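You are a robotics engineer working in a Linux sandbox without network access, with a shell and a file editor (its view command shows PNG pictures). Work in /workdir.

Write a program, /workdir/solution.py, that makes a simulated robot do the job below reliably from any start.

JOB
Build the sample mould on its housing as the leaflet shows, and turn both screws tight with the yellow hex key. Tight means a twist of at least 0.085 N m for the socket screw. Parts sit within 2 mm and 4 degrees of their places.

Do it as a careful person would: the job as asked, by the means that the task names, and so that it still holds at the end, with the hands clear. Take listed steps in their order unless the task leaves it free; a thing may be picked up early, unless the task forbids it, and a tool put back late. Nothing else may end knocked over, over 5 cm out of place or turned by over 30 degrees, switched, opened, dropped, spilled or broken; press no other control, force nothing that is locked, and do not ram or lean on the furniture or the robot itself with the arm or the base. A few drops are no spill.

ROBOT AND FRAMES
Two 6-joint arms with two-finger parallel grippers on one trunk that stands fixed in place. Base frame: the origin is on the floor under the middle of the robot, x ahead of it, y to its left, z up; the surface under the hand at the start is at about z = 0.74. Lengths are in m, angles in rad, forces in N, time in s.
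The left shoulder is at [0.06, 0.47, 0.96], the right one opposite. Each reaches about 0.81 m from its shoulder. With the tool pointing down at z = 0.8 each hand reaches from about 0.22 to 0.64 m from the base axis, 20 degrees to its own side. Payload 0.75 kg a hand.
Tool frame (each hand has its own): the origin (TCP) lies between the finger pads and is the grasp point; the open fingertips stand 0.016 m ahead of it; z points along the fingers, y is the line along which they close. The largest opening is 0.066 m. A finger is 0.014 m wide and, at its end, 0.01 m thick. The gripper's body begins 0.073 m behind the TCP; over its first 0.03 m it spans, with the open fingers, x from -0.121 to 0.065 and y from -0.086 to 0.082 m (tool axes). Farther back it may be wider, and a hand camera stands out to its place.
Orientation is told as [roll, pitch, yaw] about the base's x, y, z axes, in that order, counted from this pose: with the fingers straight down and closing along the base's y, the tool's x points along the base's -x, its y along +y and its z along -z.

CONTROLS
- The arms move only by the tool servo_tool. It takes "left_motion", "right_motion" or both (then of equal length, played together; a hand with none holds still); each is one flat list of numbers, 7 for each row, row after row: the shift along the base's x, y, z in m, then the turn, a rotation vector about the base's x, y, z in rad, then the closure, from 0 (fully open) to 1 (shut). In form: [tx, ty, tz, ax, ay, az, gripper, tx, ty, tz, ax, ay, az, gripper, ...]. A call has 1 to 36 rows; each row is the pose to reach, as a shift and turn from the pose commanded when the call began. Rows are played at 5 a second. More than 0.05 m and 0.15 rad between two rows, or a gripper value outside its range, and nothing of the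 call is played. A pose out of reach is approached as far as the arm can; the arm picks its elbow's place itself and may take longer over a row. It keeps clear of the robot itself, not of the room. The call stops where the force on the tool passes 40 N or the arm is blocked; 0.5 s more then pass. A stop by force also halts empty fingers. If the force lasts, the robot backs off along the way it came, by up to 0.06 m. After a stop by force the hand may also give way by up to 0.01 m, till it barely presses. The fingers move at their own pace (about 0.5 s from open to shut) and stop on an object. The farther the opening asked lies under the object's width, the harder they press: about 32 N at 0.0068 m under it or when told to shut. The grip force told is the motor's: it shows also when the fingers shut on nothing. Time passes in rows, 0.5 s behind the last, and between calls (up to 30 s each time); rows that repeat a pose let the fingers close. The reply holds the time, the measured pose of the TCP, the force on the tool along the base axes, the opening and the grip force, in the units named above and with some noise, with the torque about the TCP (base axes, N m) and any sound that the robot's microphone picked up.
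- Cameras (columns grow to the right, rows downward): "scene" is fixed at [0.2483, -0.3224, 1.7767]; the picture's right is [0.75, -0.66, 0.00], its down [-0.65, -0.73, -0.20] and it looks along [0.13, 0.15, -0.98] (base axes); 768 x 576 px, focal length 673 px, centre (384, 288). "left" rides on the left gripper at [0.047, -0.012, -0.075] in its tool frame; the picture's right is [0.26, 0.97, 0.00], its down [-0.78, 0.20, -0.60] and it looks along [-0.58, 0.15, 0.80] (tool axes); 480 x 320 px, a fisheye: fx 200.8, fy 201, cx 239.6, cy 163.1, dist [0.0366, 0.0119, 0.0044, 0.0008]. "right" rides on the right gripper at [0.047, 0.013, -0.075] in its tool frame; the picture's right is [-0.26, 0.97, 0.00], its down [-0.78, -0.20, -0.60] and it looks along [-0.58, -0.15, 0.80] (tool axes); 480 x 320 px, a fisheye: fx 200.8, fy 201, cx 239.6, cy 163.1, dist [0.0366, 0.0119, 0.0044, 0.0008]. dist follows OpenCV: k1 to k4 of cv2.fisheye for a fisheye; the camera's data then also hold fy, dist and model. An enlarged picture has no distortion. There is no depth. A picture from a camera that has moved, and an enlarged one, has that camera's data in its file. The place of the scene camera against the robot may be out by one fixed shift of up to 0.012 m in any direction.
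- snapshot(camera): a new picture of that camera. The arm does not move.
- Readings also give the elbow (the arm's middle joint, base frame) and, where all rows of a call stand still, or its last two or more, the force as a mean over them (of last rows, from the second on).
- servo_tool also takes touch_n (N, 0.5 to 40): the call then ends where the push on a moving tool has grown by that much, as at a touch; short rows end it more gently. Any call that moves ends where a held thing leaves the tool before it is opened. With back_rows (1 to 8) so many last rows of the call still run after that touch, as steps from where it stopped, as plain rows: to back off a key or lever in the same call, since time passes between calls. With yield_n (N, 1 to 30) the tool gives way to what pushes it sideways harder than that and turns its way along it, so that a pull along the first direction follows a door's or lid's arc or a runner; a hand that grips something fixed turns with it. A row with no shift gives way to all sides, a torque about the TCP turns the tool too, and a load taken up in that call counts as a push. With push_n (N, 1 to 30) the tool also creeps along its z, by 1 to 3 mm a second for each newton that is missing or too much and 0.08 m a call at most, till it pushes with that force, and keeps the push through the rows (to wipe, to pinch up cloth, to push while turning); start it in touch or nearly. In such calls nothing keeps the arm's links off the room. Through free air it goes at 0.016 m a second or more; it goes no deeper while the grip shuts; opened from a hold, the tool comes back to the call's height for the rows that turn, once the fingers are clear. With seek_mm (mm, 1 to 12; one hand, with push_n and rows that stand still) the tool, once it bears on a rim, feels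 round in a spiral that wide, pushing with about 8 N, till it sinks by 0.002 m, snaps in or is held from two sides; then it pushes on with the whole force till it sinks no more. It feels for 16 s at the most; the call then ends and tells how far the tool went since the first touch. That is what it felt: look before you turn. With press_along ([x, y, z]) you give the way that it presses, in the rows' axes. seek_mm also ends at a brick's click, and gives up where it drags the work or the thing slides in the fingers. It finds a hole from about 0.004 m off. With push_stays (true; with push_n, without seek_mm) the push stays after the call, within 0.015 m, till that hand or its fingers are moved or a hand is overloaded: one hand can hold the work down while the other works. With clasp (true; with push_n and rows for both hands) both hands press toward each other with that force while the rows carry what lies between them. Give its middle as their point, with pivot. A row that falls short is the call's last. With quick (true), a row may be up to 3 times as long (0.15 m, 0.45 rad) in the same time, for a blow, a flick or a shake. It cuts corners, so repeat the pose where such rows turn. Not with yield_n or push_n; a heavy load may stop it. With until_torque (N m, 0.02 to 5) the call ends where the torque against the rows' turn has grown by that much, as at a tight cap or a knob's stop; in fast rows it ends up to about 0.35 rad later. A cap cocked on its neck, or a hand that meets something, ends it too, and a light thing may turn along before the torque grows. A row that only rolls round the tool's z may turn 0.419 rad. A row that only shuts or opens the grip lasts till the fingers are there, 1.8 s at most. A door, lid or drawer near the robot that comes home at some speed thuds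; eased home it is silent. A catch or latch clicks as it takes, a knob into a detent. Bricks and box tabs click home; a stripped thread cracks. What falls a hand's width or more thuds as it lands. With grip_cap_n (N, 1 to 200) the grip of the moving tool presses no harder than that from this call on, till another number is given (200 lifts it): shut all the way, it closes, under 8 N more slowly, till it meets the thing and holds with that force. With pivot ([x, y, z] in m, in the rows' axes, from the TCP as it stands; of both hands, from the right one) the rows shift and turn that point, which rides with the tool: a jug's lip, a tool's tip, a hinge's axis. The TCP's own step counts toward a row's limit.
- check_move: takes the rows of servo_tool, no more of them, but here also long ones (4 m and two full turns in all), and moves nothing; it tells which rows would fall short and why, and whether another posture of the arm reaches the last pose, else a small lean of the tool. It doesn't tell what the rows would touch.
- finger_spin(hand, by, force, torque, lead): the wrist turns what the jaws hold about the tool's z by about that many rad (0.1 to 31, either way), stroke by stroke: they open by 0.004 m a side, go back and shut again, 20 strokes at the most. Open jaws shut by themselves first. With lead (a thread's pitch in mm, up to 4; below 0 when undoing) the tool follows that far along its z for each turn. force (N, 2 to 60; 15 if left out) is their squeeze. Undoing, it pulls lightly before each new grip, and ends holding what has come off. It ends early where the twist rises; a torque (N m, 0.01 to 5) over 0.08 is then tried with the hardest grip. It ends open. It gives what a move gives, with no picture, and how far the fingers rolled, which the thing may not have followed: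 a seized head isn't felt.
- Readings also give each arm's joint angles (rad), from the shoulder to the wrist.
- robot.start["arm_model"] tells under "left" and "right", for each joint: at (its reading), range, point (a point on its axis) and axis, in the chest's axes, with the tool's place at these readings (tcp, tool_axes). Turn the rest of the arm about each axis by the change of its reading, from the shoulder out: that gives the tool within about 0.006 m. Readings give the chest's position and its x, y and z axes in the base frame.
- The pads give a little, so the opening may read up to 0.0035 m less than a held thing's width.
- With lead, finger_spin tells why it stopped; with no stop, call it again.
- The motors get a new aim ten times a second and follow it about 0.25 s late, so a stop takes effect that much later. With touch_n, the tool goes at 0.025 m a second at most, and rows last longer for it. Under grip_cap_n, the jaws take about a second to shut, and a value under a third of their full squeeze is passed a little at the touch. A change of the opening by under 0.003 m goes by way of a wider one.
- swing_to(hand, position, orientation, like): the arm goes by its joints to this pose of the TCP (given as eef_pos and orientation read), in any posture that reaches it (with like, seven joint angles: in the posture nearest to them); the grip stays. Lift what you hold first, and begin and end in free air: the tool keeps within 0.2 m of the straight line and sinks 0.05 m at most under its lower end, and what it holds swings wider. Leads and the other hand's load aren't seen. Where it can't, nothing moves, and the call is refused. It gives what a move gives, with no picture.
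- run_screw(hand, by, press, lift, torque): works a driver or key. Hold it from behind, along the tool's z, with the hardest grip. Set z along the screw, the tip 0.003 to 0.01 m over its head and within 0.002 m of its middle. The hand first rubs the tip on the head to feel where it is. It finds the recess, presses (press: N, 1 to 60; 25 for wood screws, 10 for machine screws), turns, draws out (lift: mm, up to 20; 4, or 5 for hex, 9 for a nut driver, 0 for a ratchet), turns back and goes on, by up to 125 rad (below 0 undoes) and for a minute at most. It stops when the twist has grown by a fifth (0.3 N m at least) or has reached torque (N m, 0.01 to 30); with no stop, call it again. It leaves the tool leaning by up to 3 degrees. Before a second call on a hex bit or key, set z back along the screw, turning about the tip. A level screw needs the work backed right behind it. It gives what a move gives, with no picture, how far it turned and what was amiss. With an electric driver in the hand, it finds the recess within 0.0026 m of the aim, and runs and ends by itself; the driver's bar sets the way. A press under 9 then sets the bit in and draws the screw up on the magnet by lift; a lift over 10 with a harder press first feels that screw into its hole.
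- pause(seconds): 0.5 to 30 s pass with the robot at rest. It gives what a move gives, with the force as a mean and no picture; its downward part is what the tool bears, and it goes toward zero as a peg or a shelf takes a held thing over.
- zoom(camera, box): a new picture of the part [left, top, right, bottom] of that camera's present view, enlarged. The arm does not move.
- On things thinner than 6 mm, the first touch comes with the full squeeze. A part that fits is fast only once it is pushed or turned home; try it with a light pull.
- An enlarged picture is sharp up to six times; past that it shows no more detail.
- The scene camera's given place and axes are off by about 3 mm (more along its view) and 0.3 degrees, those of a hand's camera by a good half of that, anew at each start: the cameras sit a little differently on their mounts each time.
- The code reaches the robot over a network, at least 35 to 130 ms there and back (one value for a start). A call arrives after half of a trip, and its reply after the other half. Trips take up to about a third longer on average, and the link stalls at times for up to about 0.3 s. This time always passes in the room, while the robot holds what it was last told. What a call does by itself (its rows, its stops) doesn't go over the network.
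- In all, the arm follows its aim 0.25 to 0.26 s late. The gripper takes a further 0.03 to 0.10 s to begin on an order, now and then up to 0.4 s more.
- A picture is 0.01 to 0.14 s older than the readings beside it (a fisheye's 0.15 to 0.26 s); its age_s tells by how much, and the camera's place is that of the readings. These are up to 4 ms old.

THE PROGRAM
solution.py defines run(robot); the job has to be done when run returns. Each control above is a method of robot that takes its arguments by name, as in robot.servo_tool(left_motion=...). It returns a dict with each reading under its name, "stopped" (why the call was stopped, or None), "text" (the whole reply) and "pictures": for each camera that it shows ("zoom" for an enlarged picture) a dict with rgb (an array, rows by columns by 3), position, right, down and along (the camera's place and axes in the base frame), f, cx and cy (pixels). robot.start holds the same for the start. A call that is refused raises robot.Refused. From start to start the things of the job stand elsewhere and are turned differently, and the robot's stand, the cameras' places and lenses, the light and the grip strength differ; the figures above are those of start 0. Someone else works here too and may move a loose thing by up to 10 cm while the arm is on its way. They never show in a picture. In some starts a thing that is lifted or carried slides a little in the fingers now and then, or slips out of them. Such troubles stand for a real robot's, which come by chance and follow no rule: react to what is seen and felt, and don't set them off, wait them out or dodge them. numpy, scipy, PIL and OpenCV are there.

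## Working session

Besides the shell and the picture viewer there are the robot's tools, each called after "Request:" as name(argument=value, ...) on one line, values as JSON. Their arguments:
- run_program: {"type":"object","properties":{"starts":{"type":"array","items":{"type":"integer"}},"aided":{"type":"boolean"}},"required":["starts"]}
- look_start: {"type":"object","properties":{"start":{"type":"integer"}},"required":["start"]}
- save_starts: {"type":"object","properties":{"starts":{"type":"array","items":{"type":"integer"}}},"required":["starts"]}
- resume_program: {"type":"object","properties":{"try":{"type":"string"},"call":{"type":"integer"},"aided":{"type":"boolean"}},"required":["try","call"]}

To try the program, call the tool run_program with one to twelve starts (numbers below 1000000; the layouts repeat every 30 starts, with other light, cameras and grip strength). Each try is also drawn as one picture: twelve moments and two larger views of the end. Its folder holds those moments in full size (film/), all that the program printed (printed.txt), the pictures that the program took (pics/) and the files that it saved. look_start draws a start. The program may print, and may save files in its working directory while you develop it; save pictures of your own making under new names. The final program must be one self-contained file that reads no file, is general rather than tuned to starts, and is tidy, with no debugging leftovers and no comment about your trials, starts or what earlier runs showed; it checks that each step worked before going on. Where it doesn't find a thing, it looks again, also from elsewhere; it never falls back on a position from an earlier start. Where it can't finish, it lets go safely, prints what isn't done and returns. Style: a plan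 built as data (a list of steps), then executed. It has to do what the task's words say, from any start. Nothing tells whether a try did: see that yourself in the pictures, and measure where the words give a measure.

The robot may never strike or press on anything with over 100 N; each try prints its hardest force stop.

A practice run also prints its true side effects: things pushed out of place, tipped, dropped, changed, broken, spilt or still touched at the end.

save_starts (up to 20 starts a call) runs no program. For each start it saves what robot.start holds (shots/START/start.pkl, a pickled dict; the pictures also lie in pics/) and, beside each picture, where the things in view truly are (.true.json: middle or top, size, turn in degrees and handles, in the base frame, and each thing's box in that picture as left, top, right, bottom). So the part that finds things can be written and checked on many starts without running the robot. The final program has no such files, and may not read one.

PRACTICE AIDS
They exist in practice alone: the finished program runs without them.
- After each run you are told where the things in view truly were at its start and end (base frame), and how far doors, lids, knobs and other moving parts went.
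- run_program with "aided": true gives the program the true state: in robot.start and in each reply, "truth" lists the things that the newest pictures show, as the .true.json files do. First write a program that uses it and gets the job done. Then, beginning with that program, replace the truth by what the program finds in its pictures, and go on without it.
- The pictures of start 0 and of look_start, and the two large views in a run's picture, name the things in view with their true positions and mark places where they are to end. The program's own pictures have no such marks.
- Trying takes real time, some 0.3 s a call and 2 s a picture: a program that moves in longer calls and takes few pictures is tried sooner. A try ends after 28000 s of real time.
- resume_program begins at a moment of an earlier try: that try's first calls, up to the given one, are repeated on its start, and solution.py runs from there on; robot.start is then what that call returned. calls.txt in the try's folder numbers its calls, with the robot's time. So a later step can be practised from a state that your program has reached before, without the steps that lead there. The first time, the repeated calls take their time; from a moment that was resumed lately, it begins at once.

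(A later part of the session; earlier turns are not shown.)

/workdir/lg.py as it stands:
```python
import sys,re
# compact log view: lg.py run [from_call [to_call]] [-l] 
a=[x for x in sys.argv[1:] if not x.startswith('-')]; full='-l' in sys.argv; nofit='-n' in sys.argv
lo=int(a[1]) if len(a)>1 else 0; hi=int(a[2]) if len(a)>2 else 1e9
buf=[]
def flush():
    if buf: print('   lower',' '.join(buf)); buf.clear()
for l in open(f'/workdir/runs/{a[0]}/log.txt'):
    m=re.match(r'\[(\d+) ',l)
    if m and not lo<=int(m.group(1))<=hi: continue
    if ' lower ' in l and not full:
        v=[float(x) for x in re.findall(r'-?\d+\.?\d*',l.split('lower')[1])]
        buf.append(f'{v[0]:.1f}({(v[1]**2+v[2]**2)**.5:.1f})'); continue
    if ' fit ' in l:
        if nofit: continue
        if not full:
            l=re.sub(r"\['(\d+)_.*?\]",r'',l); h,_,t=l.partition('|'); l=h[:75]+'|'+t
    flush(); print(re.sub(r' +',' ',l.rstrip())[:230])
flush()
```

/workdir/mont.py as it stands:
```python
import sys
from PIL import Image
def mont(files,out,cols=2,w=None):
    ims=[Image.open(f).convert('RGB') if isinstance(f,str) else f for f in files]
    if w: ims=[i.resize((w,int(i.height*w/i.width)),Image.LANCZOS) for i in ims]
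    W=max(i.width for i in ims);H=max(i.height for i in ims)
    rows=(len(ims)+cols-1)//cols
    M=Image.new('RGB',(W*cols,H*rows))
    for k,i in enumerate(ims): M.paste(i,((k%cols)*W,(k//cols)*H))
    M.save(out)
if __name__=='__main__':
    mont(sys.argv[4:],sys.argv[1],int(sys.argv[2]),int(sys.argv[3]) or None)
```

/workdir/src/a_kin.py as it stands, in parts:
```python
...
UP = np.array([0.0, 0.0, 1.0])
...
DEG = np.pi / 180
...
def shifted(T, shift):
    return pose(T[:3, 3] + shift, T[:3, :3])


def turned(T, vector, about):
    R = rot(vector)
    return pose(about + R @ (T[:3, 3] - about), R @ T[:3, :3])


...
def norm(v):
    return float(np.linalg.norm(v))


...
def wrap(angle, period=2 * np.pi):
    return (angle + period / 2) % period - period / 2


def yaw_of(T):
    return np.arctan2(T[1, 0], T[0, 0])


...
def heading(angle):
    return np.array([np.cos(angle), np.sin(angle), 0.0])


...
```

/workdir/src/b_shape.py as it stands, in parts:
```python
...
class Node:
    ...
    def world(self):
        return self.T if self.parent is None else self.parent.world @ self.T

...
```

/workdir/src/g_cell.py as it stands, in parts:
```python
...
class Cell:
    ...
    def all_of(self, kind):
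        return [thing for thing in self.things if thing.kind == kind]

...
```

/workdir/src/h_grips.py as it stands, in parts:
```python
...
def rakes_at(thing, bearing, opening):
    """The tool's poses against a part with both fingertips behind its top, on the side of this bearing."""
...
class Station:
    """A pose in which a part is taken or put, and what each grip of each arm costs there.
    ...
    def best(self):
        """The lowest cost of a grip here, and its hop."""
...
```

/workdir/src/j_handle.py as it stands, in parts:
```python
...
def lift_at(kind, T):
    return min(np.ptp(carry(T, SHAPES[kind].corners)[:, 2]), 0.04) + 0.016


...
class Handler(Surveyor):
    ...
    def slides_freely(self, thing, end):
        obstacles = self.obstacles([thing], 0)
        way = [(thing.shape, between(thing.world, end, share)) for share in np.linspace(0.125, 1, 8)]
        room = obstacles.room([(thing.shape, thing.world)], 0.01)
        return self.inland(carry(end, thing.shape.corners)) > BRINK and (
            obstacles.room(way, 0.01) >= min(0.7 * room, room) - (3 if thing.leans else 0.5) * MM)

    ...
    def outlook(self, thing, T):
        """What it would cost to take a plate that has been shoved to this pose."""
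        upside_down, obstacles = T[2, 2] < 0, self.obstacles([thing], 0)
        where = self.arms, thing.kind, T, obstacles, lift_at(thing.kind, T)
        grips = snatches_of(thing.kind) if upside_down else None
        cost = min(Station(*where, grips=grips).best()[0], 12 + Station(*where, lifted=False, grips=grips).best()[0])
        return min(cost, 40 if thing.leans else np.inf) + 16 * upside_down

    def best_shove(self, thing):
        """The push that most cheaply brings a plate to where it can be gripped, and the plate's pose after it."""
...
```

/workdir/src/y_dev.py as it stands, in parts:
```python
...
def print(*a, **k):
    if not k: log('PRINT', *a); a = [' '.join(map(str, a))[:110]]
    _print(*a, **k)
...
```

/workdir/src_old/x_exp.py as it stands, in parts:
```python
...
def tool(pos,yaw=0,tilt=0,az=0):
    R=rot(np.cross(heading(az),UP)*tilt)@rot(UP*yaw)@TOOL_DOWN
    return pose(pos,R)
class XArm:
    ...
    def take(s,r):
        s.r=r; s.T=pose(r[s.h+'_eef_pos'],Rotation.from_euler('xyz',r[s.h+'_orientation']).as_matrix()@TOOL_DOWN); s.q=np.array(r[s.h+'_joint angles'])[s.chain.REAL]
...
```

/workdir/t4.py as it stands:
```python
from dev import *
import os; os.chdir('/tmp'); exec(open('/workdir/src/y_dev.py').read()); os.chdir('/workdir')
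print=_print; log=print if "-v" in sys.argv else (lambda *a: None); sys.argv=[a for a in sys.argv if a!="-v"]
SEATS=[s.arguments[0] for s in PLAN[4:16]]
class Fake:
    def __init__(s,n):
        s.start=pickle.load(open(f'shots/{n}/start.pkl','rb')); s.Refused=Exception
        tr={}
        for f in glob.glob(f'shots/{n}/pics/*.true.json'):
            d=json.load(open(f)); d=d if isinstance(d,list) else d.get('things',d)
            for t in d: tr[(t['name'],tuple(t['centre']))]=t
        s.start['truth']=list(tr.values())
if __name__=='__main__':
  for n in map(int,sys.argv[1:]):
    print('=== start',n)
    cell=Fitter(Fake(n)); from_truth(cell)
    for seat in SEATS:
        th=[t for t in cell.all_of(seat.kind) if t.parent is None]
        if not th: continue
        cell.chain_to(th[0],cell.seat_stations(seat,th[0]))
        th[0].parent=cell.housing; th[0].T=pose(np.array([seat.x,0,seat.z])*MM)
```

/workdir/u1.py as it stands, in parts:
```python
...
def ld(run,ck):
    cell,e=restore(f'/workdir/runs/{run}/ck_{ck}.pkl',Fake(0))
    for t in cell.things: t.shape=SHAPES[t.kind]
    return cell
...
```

View /workdir/v/a.png

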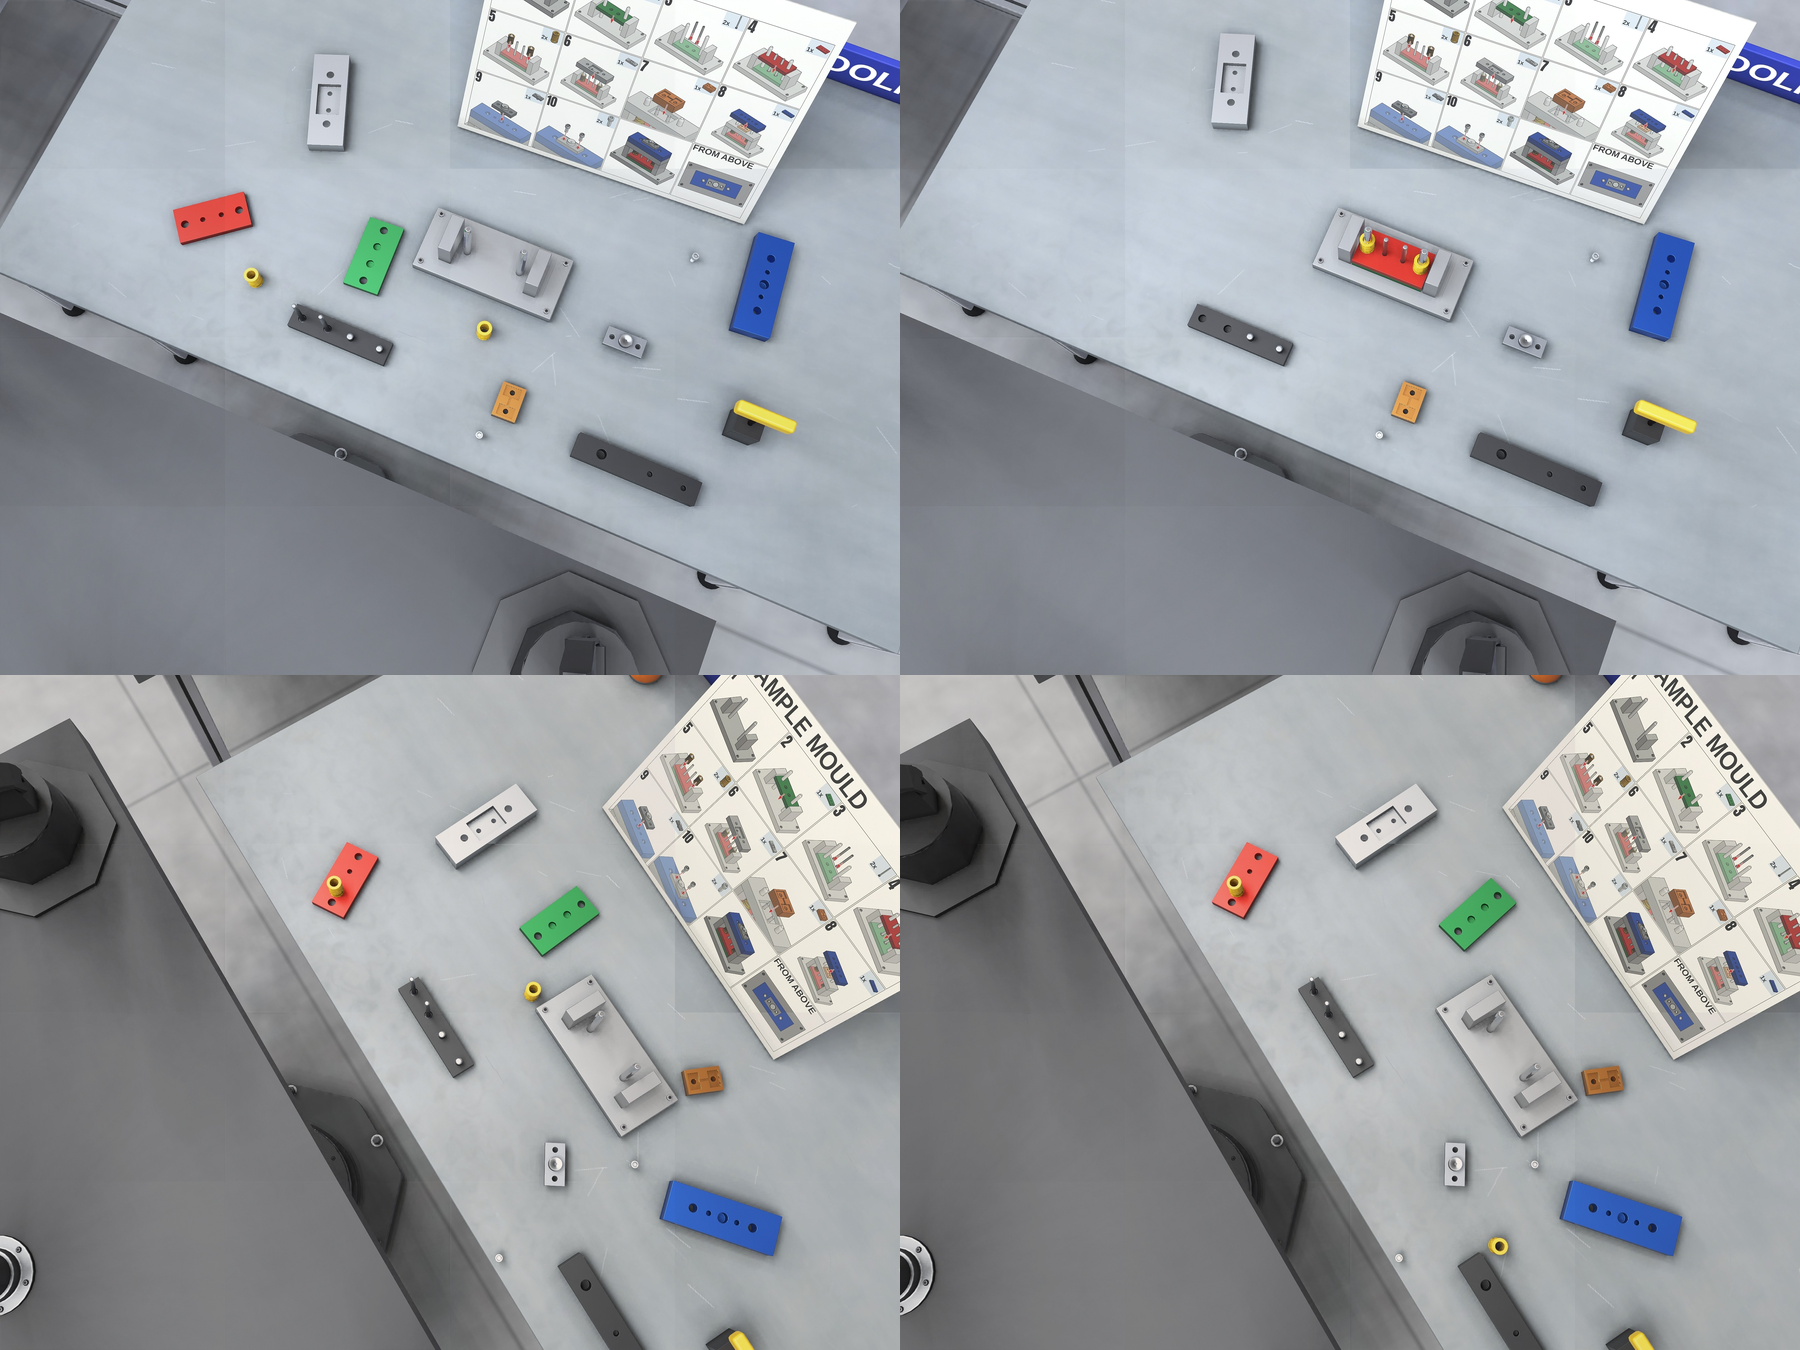

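```bash
cd /workdir && python3 lg.py 033_start26 621 656 | grep -v CHECKPOINT | cut -c1-170; python3 lg.py 033_start27 40 82 | grep -v CHECKPOINT | cut -c1-170; sed -n '626,655p' runs/033_start26/calls.txt | cut -c1-260; cat u1.py
```

```text
[621 784s] fit Q=0.79 cpu=1.5 housing:0.77/1199 retaine:0.86/397 spring:0.| spring[0.5, -0.1, 0.0, 0.3, 0.0, -0.0]
[621 784s] seated spring [ 0.53 -0.07 0.05 0.26 0.03 -0. ]
[621 784s] ##### mount the core plate cpu=235
[621 784s] chain core plate cpu=0.2 none
[625 798s] fit Q=0.84 cpu=0.2 core pl:0.84/524 |
[625 798s] fit Q=0.84 cpu=0.3 core pl:0.84/524 |
[625 798s] fit Q=0.80 cpu=0.2 core pl:0.80/430 |
[625 798s] reconsider core plate [(213, np.float64(0.84), 0), (214, np.float64(0.84), 0), (150, np.float64(0.8), 180)]
[625 798s] fit Q=0.84 cpu=0.1 core pl:0.84/524 |
[625 798s] chain core plate cpu=0.2 none
[629 810s] fit Q=0.82 cpu=0.3 core pl:0.82/550 | core pl[-0.7, 1.0, -0.0, -0.1, -0.1, 0.1] left[1.1, 0.2, -1.4, 0.4, -0.6, 0.2]
[629 810s] fit Q=0.83 cpu=0.3 core pl:0.83/550 | core pl[-0.1, 0.4, -0.7, -1.1, -0.8, 0.1]
[629 810s] fit Q=0.65 cpu=0.2 core pl:0.65/396 | core pl[-0.1, 0.2, 2.0, -6.2, 1.4, 0.0]
[629 810s] reconsider core plate [(213, np.float64(0.82), 0), (217, np.float64(0.83), 2), (81, np.float64(0.65), 172)]
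[629 810s] fit Q=0.83 cpu=0.2 core pl:0.83/550 | core pl[-0.7, 1.0, -0.0, -0.1, -0.1, 0.1] left[1.1, 0.2, -1.4, 0.4, -0.6, 0.2]
[636 816s] fit Q=0.84 cpu=0.2 core pl:0.84/470 |
[655 831s] fit Q=0.83 cpu=0.3 core pl:0.83/527 | core pl[1.8, 6.1, 0.0, -0.0, -0.0, 18.6] left[0.1, 0.8, 0.2, -0.1, -0.1, 0.2]
[655 831s] chain core plate cpu=0.1 none
[655 831s] PRINT Trouble mount the core plate no grip leads the core plate to its place
[40 92s] fit Q=0.76 cpu=0.4 cavity :0.85/163 bush:0.71/113 screw:0.53/41 s| right[0.7, 0.1, -0.4, 0.0, -0.2, 0.0]
[40 92s] ##### find every part cpu=80
[43 99s] fit Q=0.77 cpu=0.2 housing:0.70/65 cavity :0.82/148 screw:0.52/38| right[0.1, 0.4, 0.5, -0.1, -0.3, 0.0]
[43 99s] seek screw rack False [-0.06 -0.07 -0.08] None
[43 99s] seek key stand False [0.98 0.77 0.03] (array([ 0.473, -0.536, 0.74 ]), 89, 0)
[43 99s] seek key False [0.81 0.37 0.05] (array([ 0.474, -0.536, 0.744]), 90, 0)
[46 109s] fit Q=0.83 cpu=0.3 housing:0.75/106 cavity :0.83/139 insert:0.71| right[-1.4, -2.3, 0.2, -0.2, -0.1, -0.2]
[46 109s] seek screw rack False [0.74 0.74 0.74] (array([ 0.416, -0.533, 0.74 ]), -99, 0)
[46 109s] ##### mount the ejector plate cpu=88
[46 109s] chain ejector plate cpu=0.0 none
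[50 124s] fit Q=0.84 cpu=0.2 ejector:0.84/549 | left[-0.2, 0.8, -0.5, 0.3, 0.2, -0.0]
[50 124s] fit Q=0.85 cpu=0.2 ejector:0.85/549 |
[50 124s] fit Q=0.88 cpu=0.2 ejector:0.88/462 |
[50 124s] reconsider ejector plate [(224, np.float64(0.84), 0), (225, np.float64(0.85), 0), (198, np.float64(0.88), 180)]
[50 124s] fit Q=0.84 cpu=0.1 ejector:0.84/549 | left[-0.2, 0.8, -0.6, 0.3, 0.2, -0.0]
[50 124s] chain ejector plate cpu=0.0 none
[56 136s] fit Q=0.82 cpu=0.4 ejector:0.82/473 | ejector[-0.7, 0.4, 0.0, 0.0, -0.0, 0.0] left[-0.5, 0.2, 0.7, -0.2, -0.3, -0.1]
[56 136s] fit Q=0.82 cpu=0.3 ejector:0.82/472 | ejector[-0.3, 0.7, 1.2, 0.3, -0.5, 0.0]
[56 136s] fit Q=0.86 cpu=0.3 ejector:0.86/385 |
[56 136s] reconsider ejector plate [(182, np.float64(0.82), 0), (182, np.float64(0.82), 0), (157, np.float64(0.86), 180)]
[56 136s] fit Q=0.82 cpu=0.2 ejector:0.82/473 | ejector[-0.7, 0.4, 0.0, 0.0, -0.0, 0.0] left[-0.5, 0.2, 0.7, -0.2, -0.3, -0.1]
[61 140s] fit Q=0.84 cpu=0.2 ejector:0.84/437 | left[-0.5, 0.1, 0.2, -0.0, -0.1, 0.0]
[80 156s] fit Q=0.19 cpu=0.2 ejector:0.19/408 | ejector[-2.6, 4.1, -0.0, 0.0, -0.0, 2.7] left[1.1, 1.5, 0.2, -0.1, 0.0, 0.0]
[80 156s] PRINT Trouble mount the ejector plate the ejector plate is not where it was
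626 803.5 s servo_tool
627 809.2 s servo_tool
628 810.0 s swing_to
629 810.1 s zoom
630 812.0 s swing_to
631 812.8 s swing_to
632 813.6 s swing_to
633 814.4 s swing_to
634 815.2 s swing_to
635 816.0 s swing_to
636 816.1 s zoom
637 817.2 s swing_to
638 818.0 s swing_to
639 818.8 s swing_to
640 819.5 s swing_to
641 820.4 s swing_to
642 821.2 s swing_to
643 822.0 s swing_to
644 822.8 s swing_to
645 823.6 s swing_to
646 824.5 s swing_to
647 825.3 s swing_to
648 826.1 s swing_to
649 826.9 s swing_to
650 827.7 s swing_to
651 828.5 s swing_to
652 829.3 s swing_to
653 830.1 s swing_to
654 830.9 s swing_to
655 831.0 s zoom
from t4 import *
def ld(run,ck):
    cell,e=restore(f'/workdir/runs/{run}/ck_{ck}.pkl',Fake(0))
    for t in cell.things: t.shape=SHAPES[t.kind]
    return cell
if __name__=='__main__':
  cell=ld('032_start24','trouble1199'); th=[t for t in cell.loose()][0]; print(th.kind,th.middle); arm=cell.arms[1]
  print(arm.chain.limits, arm.chain.hand, arm.chain.upper, arm.chain.fore, arm.chain.crook)
  st=next(cell.sources(th)); print(len(st.grips), np.isfinite(st.least).sum())
  ob=cell.obstacles([th],0)
  for tilt in range(-60,61,10):
    row=[]
    for yaw in range(0,360,30):
        T=tool_pose(th.middle+UP*.003,yaw*DEG,tilt*DEG)@pose(-FINGERTIP); q=arm.chain.ik(T)
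        row.append('   --   ' if q is None else f"{ob.room([(hand_shape(17,-1),T)],.02)/MM:3.0f}/{q[4]:.1f}{'*' if np.isfinite(strain(arm,T)) else '!' if arm.chain.room(q)<.03 else ' '}")
    print(f'{tilt:4}',' '.join(row))
```

```bash
cd /workdir && export OMP_NUM_THREADS=1 && cat > u16.py <<'EOF'
from u1 import *
for run,ck,kind in (('033_start26','9','core plate'),('033_start27','3','ejector plate')):
    cell=ld(run,ck); th=cell.all_of(kind)[0]; print(kind,th.middle,yaw_of(th.world)/DEG, [norm((th.middle-a.chain.shoulder)[:2]).round(3) for a in cell.arms], cell.arms[0].chain.shoulder)
    t0=time.process_time()
    h,end=cell.best_shove(th); print('cpu',time.process_time()-t0)
    print(h.arm.side,h.cost,'slide',h.take.station.slide,'tool',h.take.tool[:3,3],h.take.tool[:3,2],h.take.tool[:3,1],'open',h.take.opening,'end',end[:3,3],yaw_of(end)/DEG, cell.outlook(th,end))
    obstacles, lift=cell.obstacles([th],0), lift_at(kind,th.world)
    print('direct',Station(cell.arms,kind,th.world,obstacles,lift).best()[0],Station(cell.arms,kind,th.world,obstacles,lift,lifted=False).best()[0])
    for quarter,skew in product(range(4),np.array([0,20,-20])*DEG):
        bearing=yaw_of(th.world)+quarter*np.pi/2+skew; rakes=rakes_at(th,bearing,44 if quarter%2 else 20); out=[]
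        for length in (0.03,0.055,0.08,0.11,0.14,0.18):
            end=shifted(turned(th.world,UP*skew,th.middle),-length*heading(bearing))
            slide=-(length+0.003+0.03*abs(skew))*heading(bearing)
            c,hop=Station(cell.arms,kind,th.world,obstacles,lift,(0,),lifted=False,slide=slide,grips=rakes,poses=th.world[None]).best()
            out.append(f"{'f' if cell.slides_freely(th,end) else '-'}{c:.0f}/{cell.outlook(th,end):.0f}")
        print(round(wrap(bearing)/DEG),round(skew/DEG),out)
EOF
python3 u16.py
```

```text
Traceback (most recent call last):
  File "/workdir/u16.py", line 3, in <module>
    cell=ld(run,ck); th=cell.all_of(kind)[0]; print(kind,th.middle,yaw_of(th.world)/DEG, [norm((th.middle-a.chain.shoulder)[:2]).round(3) for a in cell.arms], cell.arms[0].chain.shoulder)
                                                                                          ^^^^^^^^^^^^^^^^^^^^^^^^^^^^^^^^^^^^^^^^^^^^
AttributeError: 'float' object has no attribute 'round'
```

```bash
cd /workdir && cat src/a_kin.py | sed -n 75,155p; cat src/f_arm.py
```

```text
def unit(v):
    return np.asarray(v, float) / max(norm(v), 1e-12)


def wrap(angle, period=2 * np.pi):
    return (angle + period / 2) % period - period / 2


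def yaw_of(T):
    return np.arctan2(T[1, 0], T[0, 0])


def tilt_of(T):
    return np.arccos(np.clip(T[2, 2], -1, 1))


def heading(angle):
    return np.array([np.cos(angle), np.sin(angle), 0.0])


# ---------------------------------------------------------------- kinematics

class Chain:
    """Forward and inverse kinematics of one arm, built from the robot's arm model."""

    REAL = [0, 1, 3, 4, 5, 6]

    def __init__(self, model, chest):
        points = np.array(model['point'])[self.REAL] + chest
        self.limits = np.array(model['range'])[self.REAL]
        self.sign = np.sign(model['axis'][0][2])
        self.shoulder = points[1]
        self.upper = norm(points[2] - points[1])
        self.fore = norm(points[4] - points[2])
        self.hand = norm(np.array(model['tcp']) + chest - points[4])
        arm = points[2] - points[1]
        outward = heading(self.sign * model['at'][0])
        self.crook = np.arctan2(arm @ outward, arm[2]) - model['at'][1]

    def frames(self, q):
        """The tool's pose and, for each joint, a point on its axis and the axis."""
        R1 = rot(UP * self.sign * q[0])
        side = R1[:, 1]
        elbow = self.shoulder + self.upper * (rot(side * (q[1] + self.crook)) @ UP)
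        R3 = R1 @ rot([0, q[1] + q[2], 0])
        wrist = elbow + self.fore * R3[:, 2]
        R4 = R3 @ rot([0, 0, self.sign * q[3]])
        R5 = R4 @ rot([0, q[4], 0])
        R6 = R5 @ rot([0, 0, self.sign * q[5]])
        points = np.array([self.shoulder, self.shoulder, elbow, wrist, wrist, wrist])
        axes = np.array([UP * self.sign, side, side, self.sign * R3[:, 2], R4[:, 1], self.sign * R5[:, 2]])
        return pose(wrist + self.hand * R6[:, 2], R6), points, axes

    def fk(self, q):
        return self.frames(q)[0]

    def jacobian(self, q, point=(0, 0, 0)):
        T, points, axes = self.frames(q)
        return np.vstack([np.cross(axes, carry(T, point) - points).T, axes.T])

    def postures(self, poses):
        """Joint angles with the elbow up and the wrist unflipped, for any array of poses; NaN beyond reach."""
        d = np.moveaxis(poses[..., :3, 3] - self.hand * poses[..., :3, 2] - self.shoulder, -1, 0)
        cosine = ((d ** 2).sum(0) - self.upper ** 2 - self.fore ** 2) / (2 * self.upper * self.fore)
        bend = np.arccos(np.where(np.abs(cosine) < 1, cosine, np.nan))
        swing = np.arctan2(d[1], d[0])
        lean = np.arctan2(np.hypot(d[0], d[1]), d[2]) - np.arctan2(
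            self.fore * np.sin(bend), self.upper + self.fore * cosine)
        x, y, z = np.moveaxis(poses[..., :3, :3], (-2, -1), (0, 1))
        x, y = np.cos(swing) * x + np.sin(swing) * y, np.cos(swing) * y - np.sin(swing) * x
        x, z = np.cos(lean + bend) * x - np.sin(lean + bend) * z, np.sin(lean + bend) * x + np.cos(lean + bend) * z
        return np.stack([self.sign * swing, lean - self.crook, bend + self.crook, self.sign * np.arctan2(y[2], x[2]),
                         np.arccos(np.clip(z[2], -1, 1)), self.sign * np.arctan2(z[1], -z[0])], -1)

    def ik(self, T):
        q = self.postures(T)
        return None if np.isnan(q).any() else q

    def room(self, q):
        """How far the nearest joint is from its end."""
        return np.minimum(q - self.limits[:, 0], self.limits[:, 1] - q).min(-1)


# ---------------------------------------------------------------- the arms

WIDEST = 0.066
ERROR_SIZES = np.r_[np.array([0.7, 0.7, 0.7, 1.0, 3.0, 3.0]) * DEG, np.ones(3) * 8 * MM]
WOBBLE = np.r_[np.ones(3) * 1.0 * MM, np.ones(3) * 0.3 * DEG]
JITTER = np.r_[np.ones(3) * 0.1 * MM, np.ones(3) * 0.05 * DEG]
AIM_WEIGHTS = np.array([1, 1, 0.4, 0.025, 0.025, 0.025])
SAG = np.array([0, 50, 22, 75, 40, 0]) * 1e-3
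GIVE = np.array([9, 4.6, 4, 12.5, 11.3, 50]) * 1e-3
STICKING = np.array([3, 10, 10.5, 3.5, 5, 4]) * 1e-3
JOINT_COSTS = np.array([0.1, 0.05, 0.05, 0.14, 0.14, 0.03])
CREEP_SHARES = np.array([0.85, 0.8, 0.7, 0.6, 0.6, 0.6])
CREEP_STEPS = np.array([0.5, 1.2, 1.65, 2, 2, 2]) * 1e-3


class Trouble(Exception):
    """A step went wrong in a way that another go may mend."""


class Stopped(Trouble):
    """The robot ended a move early."""


class Arm(Node):
    """One arm; the node is the pose where its tool truly is.

    The errors are the offsets of the six joints, the shift of the arm's base, and a rest that
    changes with the posture. The joints stick and sag, so each one is commanded beyond its aim.
    """

    def __init__(self, robot, side, belief):
        super().__init__(np.eye(4))
        self.robot, self.side, self.belief = robot, side, belief
        self.sign = 1 if side == 'left' else -1
        self.chain = Chain(robot.start['arm_model'][side], np.array(robot.start['chest position']))
        self.errors = np.zeros(15)
        self.learnt, self.urge, self.restless = np.zeros((2, 6)), np.zeros(6), False
        self.opening, self.held, self.gripped, self.other = WIDEST, None, 0.0, None
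        self.press, self.hop, self.mishaps = 0.0, None, []
        self.q = self.command = np.array(robot.start[side + '_joint angles'])[Chain.REAL]
        belief.enter(self, np.diag(np.r_[ERROR_SIZES, WOBBLE] ** 2))
        self.sense(robot.start)
        picture = robot.start['pictures'][side]
        self.camera = Node(inv(self.T) @ camera_pose(picture), self)
        self.lens = picture['f'], np.array([picture['cx'], picture['cy']]), np.array(picture['rgb'].shape[1::-1])
        belief.enter(self.camera, spread_of((2, 2, 3), 0.2))

    def true_pose(self, q):
        return nudged(shifted(self.chain.fk(q + self.errors[:6]), self.errors[6:9]), self.errors[9:])

    def joints_for(self, T):
        """The joint readings at which the tool is truly at this pose, or None."""
        q = self.chain.ik(shifted(nudged(T, -self.errors[9:]), -self.errors[6:9]))
        return None if q is None else q - self.errors[:6]

    def sensitivity(self):
        G = np.c_[self.chain.jacobian(self.q + self.errors[:6]), np.eye(6)[:, :3], np.eye(6)]
        return block_diag(self.T[:3, :3].T, self.T[:3, :3].T) @ G

    def correct(self, step):
        self.errors += step
        self.T = self.true_pose(self.q)

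    def sense(self, reply):
        axes = Rotation.from_euler('xyz', reply[self.side + '_orientation']).as_matrix() @ TOOL_DOWN
        coarse = np.array(reply[self.side + '_joint angles'])[Chain.REAL]
        q = self.chain.ik(pose(reply[self.side + '_eef_pos'], axes))
        q = coarse if q is None or np.abs(q - coarse).max() > 0.1 else q
        kept = np.exp(-norm(q - self.q) / 0.6)
        self.errors[9:] *= kept
        self.belief.fade(self, np.r_[np.ones(9), np.full(6, kept)],
                         np.diag(np.r_[np.zeros(9), WOBBLE ** 2 * (1 - kept ** 2) + JITTER ** 2]))
        self.q, self.T = q, self.true_pose(q)
        self.width = reply[self.side + '_grip_width']
        self.wrench = np.r_[reply[self.side + '_wrist_force'], reply[self.side + '_torque']]
        self.shape = hand_shape(round(self.width / MM), self.sign)

    def call(self, control, **arguments):
        reply = getattr(self.robot, control)(**arguments)
        self.sense(reply)
        self.other.sense(reply)
        self.restless, self.urge = True, np.zeros(6)
        return reply

    def rest(self):
        """Take the strain off the joints, which would go on creeping towards their commands."""
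        if self.restless:
            self.swing(self.q - self.band(self.q).mean(0))
            self.restless = False

    def bodies(self, q=None, loaded=True):
        """The shapes of the hand, of the two links and of the load, each with its pose."""
        q = self.q if q is None else q
        T, (_, points, axes) = self.true_pose(q), self.chain.frames(q)
        found = [(self.shape, T)]
        for a, b in (points[1:3], points[2:4]):
            along = unit(b - a)
            found.append((LINK_SHAPE, pose(a, np.c_[np.cross(axes[1], along), axes[1], along])))
        return found + ([(self.held.shape, T @ self.held.T)] if self.held and loaded else [])

    def band(self, q):
        """By how much each joint ends beyond its command when it turns forward (first row) and backward."""
        T, points, axes = self.chain.frames(q)
        lever, outer = (np.cross(at - points, axes)[:, 2] for at in ((T[:3, 3] + points[3]) / 2, T[:3, 3]))
        load = (WEIGHTS.get(self.held.kind, 0) if self.held else 0) - self.press
        middle = SAG * lever + GIVE * outer * load
        half = STICKING * (1 + np.array([0, 2.3 * lever[1] + 0.16 * outer[1] * load, 0, 0, 0, 0]))
        return np.array([middle - half, middle + half]) + self.learnt

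    def play(self, commands, openings=None, **stops):
        """Send joint commands as rows of poses."""
        openings = [self.opening] * len(commands) if openings is None else openings
        rows, last = [], self.command
        for command, opening in zip(commands, openings):
            step = gap(self.chain.fk(last), self.chain.fk(command))
            count = 1 + int(max(norm(step[:3]) / 0.044, norm(step[3:]) / 0.14))
            rows += [(last + (command - last) * (k + 1) / count, opening) for k in range(count)]
            last = command
        for first in range(0, len(rows), 36):
            begin = self.chain.fk(self.command)
            motion = [np.r_[gap(begin, self.chain.fk(command)), np.clip(1 - opening / WIDEST, 0, 1)]
                      for command, opening in rows[first:first + 36]]
            self.command, self.opening = rows[first:first + 36][-1]
            self.check(self.call('servo_tool', **{self.side + '_motion': np.concatenate(motion).tolist()}, **stops))

    def swing(self, command):
        """Send one joint command. This is far more exact than a row."""
        T = self.chain.fk(command)
        try:
            reply = self.call('swing_to', hand=self.side, position=T[:3, 3].tolist(),
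                              orientation=Rotation.from_matrix(T[:3, :3] @ TOOL_DOWN).as_euler('xyz').tolist(),
                              like=np.insert(command, 2, 0).tolist())
        except self.robot.Refused:
            return self.play([command])
        self.command = command
        self.check(reply)

    @property
    def emptied(self):
        return self.held is not None and self.width < self.gripped - 1.8 * MM

    def check(self, reply):
        if reply['stopped']:
            self.command = self.q
            self.learnt[:] = 0
        if self.emptied:
            raise Trouble(f'the {self.held.kind} has left the {self.side} hand')
        if reply['stopped']:
            raise Stopped(f'the {self.side} hand was stopped: {reply["stopped"]}')

    def commands_for(self, path):
        """The commands that give these joint readings, and which way each joint turns last (or 0)."""
        lag, anchor, ways, commands = self.q - self.command, self.q, np.zeros(6), []
        for q in path:
            turning = np.abs(q - anchor) > 0.3e-3
            ways = np.where(turning, np.sign(q - anchor), ways)
            anchor = np.where(turning, q, anchor)
            command = q - np.where(ways == 0, lag, np.where(ways > 0, *self.band(q)))
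            command[2] = max(command[2], self.chain.crook + 0.08)
            commands.append(command)
        return commands, ways

    def follow(self, path, **stops):
        """Go through these joint readings, one to a row."""
        self.learnt *= 0.5
        self.play(self.commands_for(path)[0], **stops)

    def step_to(self, q, free=True):
        """One short move. In free air, learn from where the joints end."""
        before = self.q
        (command,), ways = self.commands_for([q])
        slack = command - (q - before) - self.command
        if np.abs(q - before).max() > 8e-3 and np.abs(slack).max() > 12e-3:
            self.swing(self.command + 0.85 * slack)
        self.swing(command)
        if free:
            stuck = (self.q - before) * ways < np.minimum(0.3 * np.abs(q - before), 1.5e-3)
            news = (self.q - q) * np.abs(ways) - stuck * ways * 0.05 * np.ptp(self.band(q), axis=0)
            self.learnt += np.where(ways > 0, [news, 0.3 * news], [0.3 * news, news])
            self.learnt = np.clip(self.learnt, -0.02, 0.02)

    def line_to(self, T, stride):
        """The joint readings along a straight line, so many metres apart."""
        step = gap(self.T, T)
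        count = 1 + int(max(norm(step[:3]) / stride, norm(step[3:]) / (4 * stride)))
        path = [self.joints_for(between(self.T, T, (k + 1) / count)) for k in range(count)]
        if any(q is None for q in path) or np.abs(np.diff([self.q] + path, axis=0)).max() > 1.5:
            raise Trouble(f'the {self.side} hand cannot reach that far')
        return path

    def glide(self, T, stride=0.025, free=True):
        for q in self.line_to(T, stride):
            self.step_to(q, free)

    def miss(self, T, point):
        return np.r_[carry(T, point) - carry(self.T, point), gap(self.T, T)[3:]]

    def creep(self, T, point):
        """One step of a slow servo that brings a point of the tool to its place in this pose."""
        A = self.chain.jacobian(self.q + self.errors[:6], point) * AIM_WEIGHTS[:, None]
        step = np.linalg.solve(A.T @ A + np.diag(JOINT_COSTS ** 2), A.T @ (self.miss(T, point) * AIM_WEIGHTS))
        urge = np.clip(np.where(step * self.urge > 0, self.urge + 0.28 * step, 1e-6 * step), -0.012, 0.012)
        band = self.band(self.q)
        lead = CREEP_SHARES * np.ptp(band, axis=0) / 2 * np.clip(step / CREEP_STEPS, -1, 1)
        self.swing(self.q - band.mean(0) + lead + 0.52 * step + urge)
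        self.urge = urge

    def settle(self, T, point, sideways, height, tries=8):
        """Creep till the point is within so many mm of its place."""
        for _ in range(tries):
            miss = self.miss(T, point) / MM
            if norm(miss[:2]) < sideways and abs(miss[2]) < height:
                return
            self.creep(T, point)

    def grip(self, opening, pace=0.008):
        """Open or shut the fingers, by so many metres a row."""
        self.rest()
        count = int(np.clip(abs(opening - self.width) / pace, 1, 8))
        self.play([self.command] * (count + 2), list(np.linspace(self.width, opening, count + 1)[1:]) + [opening] * 2)
        return self.width

    def fisheye(self, points, T=None):
        """Where points lie in the hand camera's picture."""
        f, centre, _ = self.lens
        local = carry(inv((self.T if T is None else T) @ self.camera.T), points)
        aside = np.linalg.norm(local[:, :2], axis=1, keepdims=True) + 1e-9
        angle = np.arctan2(aside, local[:, 2:])
        return centre + f * angle * (1 + 0.04 * angle ** 2) * local[:, :2] / aside
```

```bash
cd /workdir && export OMP_NUM_THREADS=1 && sed -i 's/\[norm((th.middle-a.chain.shoulder)\[:2\]).round(3) for a in cell.arms\]/[round(norm((th.middle-a.chain.shoulder)[:2]),3) for a in cell.arms]/' u16.py && python3 u16.py; python3 mont.py v/a.png 3 600 runs/033_start26/ov/0629_l.jpg runs/033_start26/ov/0636_l.jpg runs/033_start26/ov/0655_l.jpg runs/033_start27/ov/0056_l.jpg runs/033_start27/ov/0061_l.jpg runs/033_start27/ov/0080_l.jpg
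```

```text
core plate [0.6389 0.1075 0.7501] 20.60970481357452 [0.683, 0.818] [0.0601 0.4699 0.9601]
cpu 3.2666429499999996
left 1.125140250558768 slide [ 0.0435  0.0005 -0.    ] tool [0.5489 0.1066 0.7706] [ 0.5     0.0053 -0.866 ] [ 0.0106 -0.9999  0.    ] open 0.02 end [0.6689 0.1078 0.7401] 0.6097048135745208 21.086920212508957
direct inf inf
21 0 ['finf/inf', 'finf/17', 'finf/9', 'finf/5', 'finf/4', 'finf/3']
41 20 ['finf/inf', 'finf/33', 'finf/23', 'finf/18', 'finf/16', 'finf/2']
1 -20 ['finf/6', 'finf/1', 'finf/1', 'finf/0', 'finf/0', 'finf/0']
111 0 ['f4/inf', 'f4/inf', 'f4/inf', 'f4/inf', 'f4/inf', '-4/inf']
131 20 ['f2/inf', 'f2/inf', 'f2/inf', 'f2/inf', 'f2/inf', '-2/inf']
91 -20 ['finf/21', 'finf/inf', 'finf/inf', 'finf/inf', 'finf/inf', '-inf/25']
-159 0 ['f13/inf', 'f13/inf', 'f13/inf', '-13/inf', '-13/inf', '-13/inf']
-139 20 ['f18/inf', 'f18/inf', 'f18/inf', 'f18/inf', '-18/inf', '-18/inf']
-179 -20 ['f1/21', 'f1/inf', 'f1/inf', '-1/inf', '-1/inf', '-1/inf']
-69 0 ['finf/22', 'finf/4', 'finf/2', 'finf/1', 'finf/0', '-inf/0']
-49 20 ['finf/inf', 'finf/inf', 'finf/6', 'finf/2', 'finf/0', '-inf/0']
-89 -20 ['finf/15', 'finf/6', 'finf/2', 'finf/1', 'finf/1', '-inf/1']
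ejector plate [0.6078 0.0312 0.7452] 4.983108994698746 [0.702, 0.743] [0.06   0.4699 0.96  ]
cpu 1.5744245669999994
left 2.810049801480166 slide [ 0.042  -0.0113 -0.    ] tool [0.5407 0.0492 0.7607] [ 0.4829 -0.1296 -0.866 ] [-0.2591 -0.9658  0.    ] open 0.02 end [0.6367 0.0234 0.7402] -15.016891005301254 18.020875290489275
direct inf inf
5 0 ['finf/inf', 'finf/17', 'finf/6', 'finf/5', 'finf/4', '-inf/5']
25 20 ['finf/inf', '-inf/16', '-inf/15', '-inf/10', '-inf/1', '-inf/0']
-15 -20 ['finf/4', 'finf/3', 'finf/2', 'finf/1', 'finf/1', '-inf/1']
95 0 ['finf/inf', '-inf/inf', '-inf/inf', '-inf/inf', '-inf/inf', '-inf/inf']
115 20 ['f3/inf', '-3/inf', '-3/inf', '-3/inf', '-3/inf', '-3/16']
75 -20 ['finf/inf', '-inf/inf', '-inf/inf', '-inf/inf', '-inf/inf', '-inf/inf']
-175 0 ['f13/inf', 'f13/inf', '-13/inf', '-13/inf', '-13/inf', '-13/inf']
-155 20 ['f14/inf', 'f14/inf', 'f14/inf', '-14/inf', '-14/inf', '-14/inf']
165 -20 ['f3/18', 'f3/inf', '-3/inf', '-3/inf', '-3/inf', '-3/inf']
-85 0 ['finf/14', 'finf/5', 'finf/3', 'finf/inf', '-inf/inf', '-inf/inf']
-65 20 ['finf/inf', 'finf/inf', 'finf/14', '-inf/4', '-inf/5', '-inf/2']
-105 -20 ['finf/6', 'finf/5', 'finf/4', '-inf/inf', '-inf/inf', '-inf/inf']
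```

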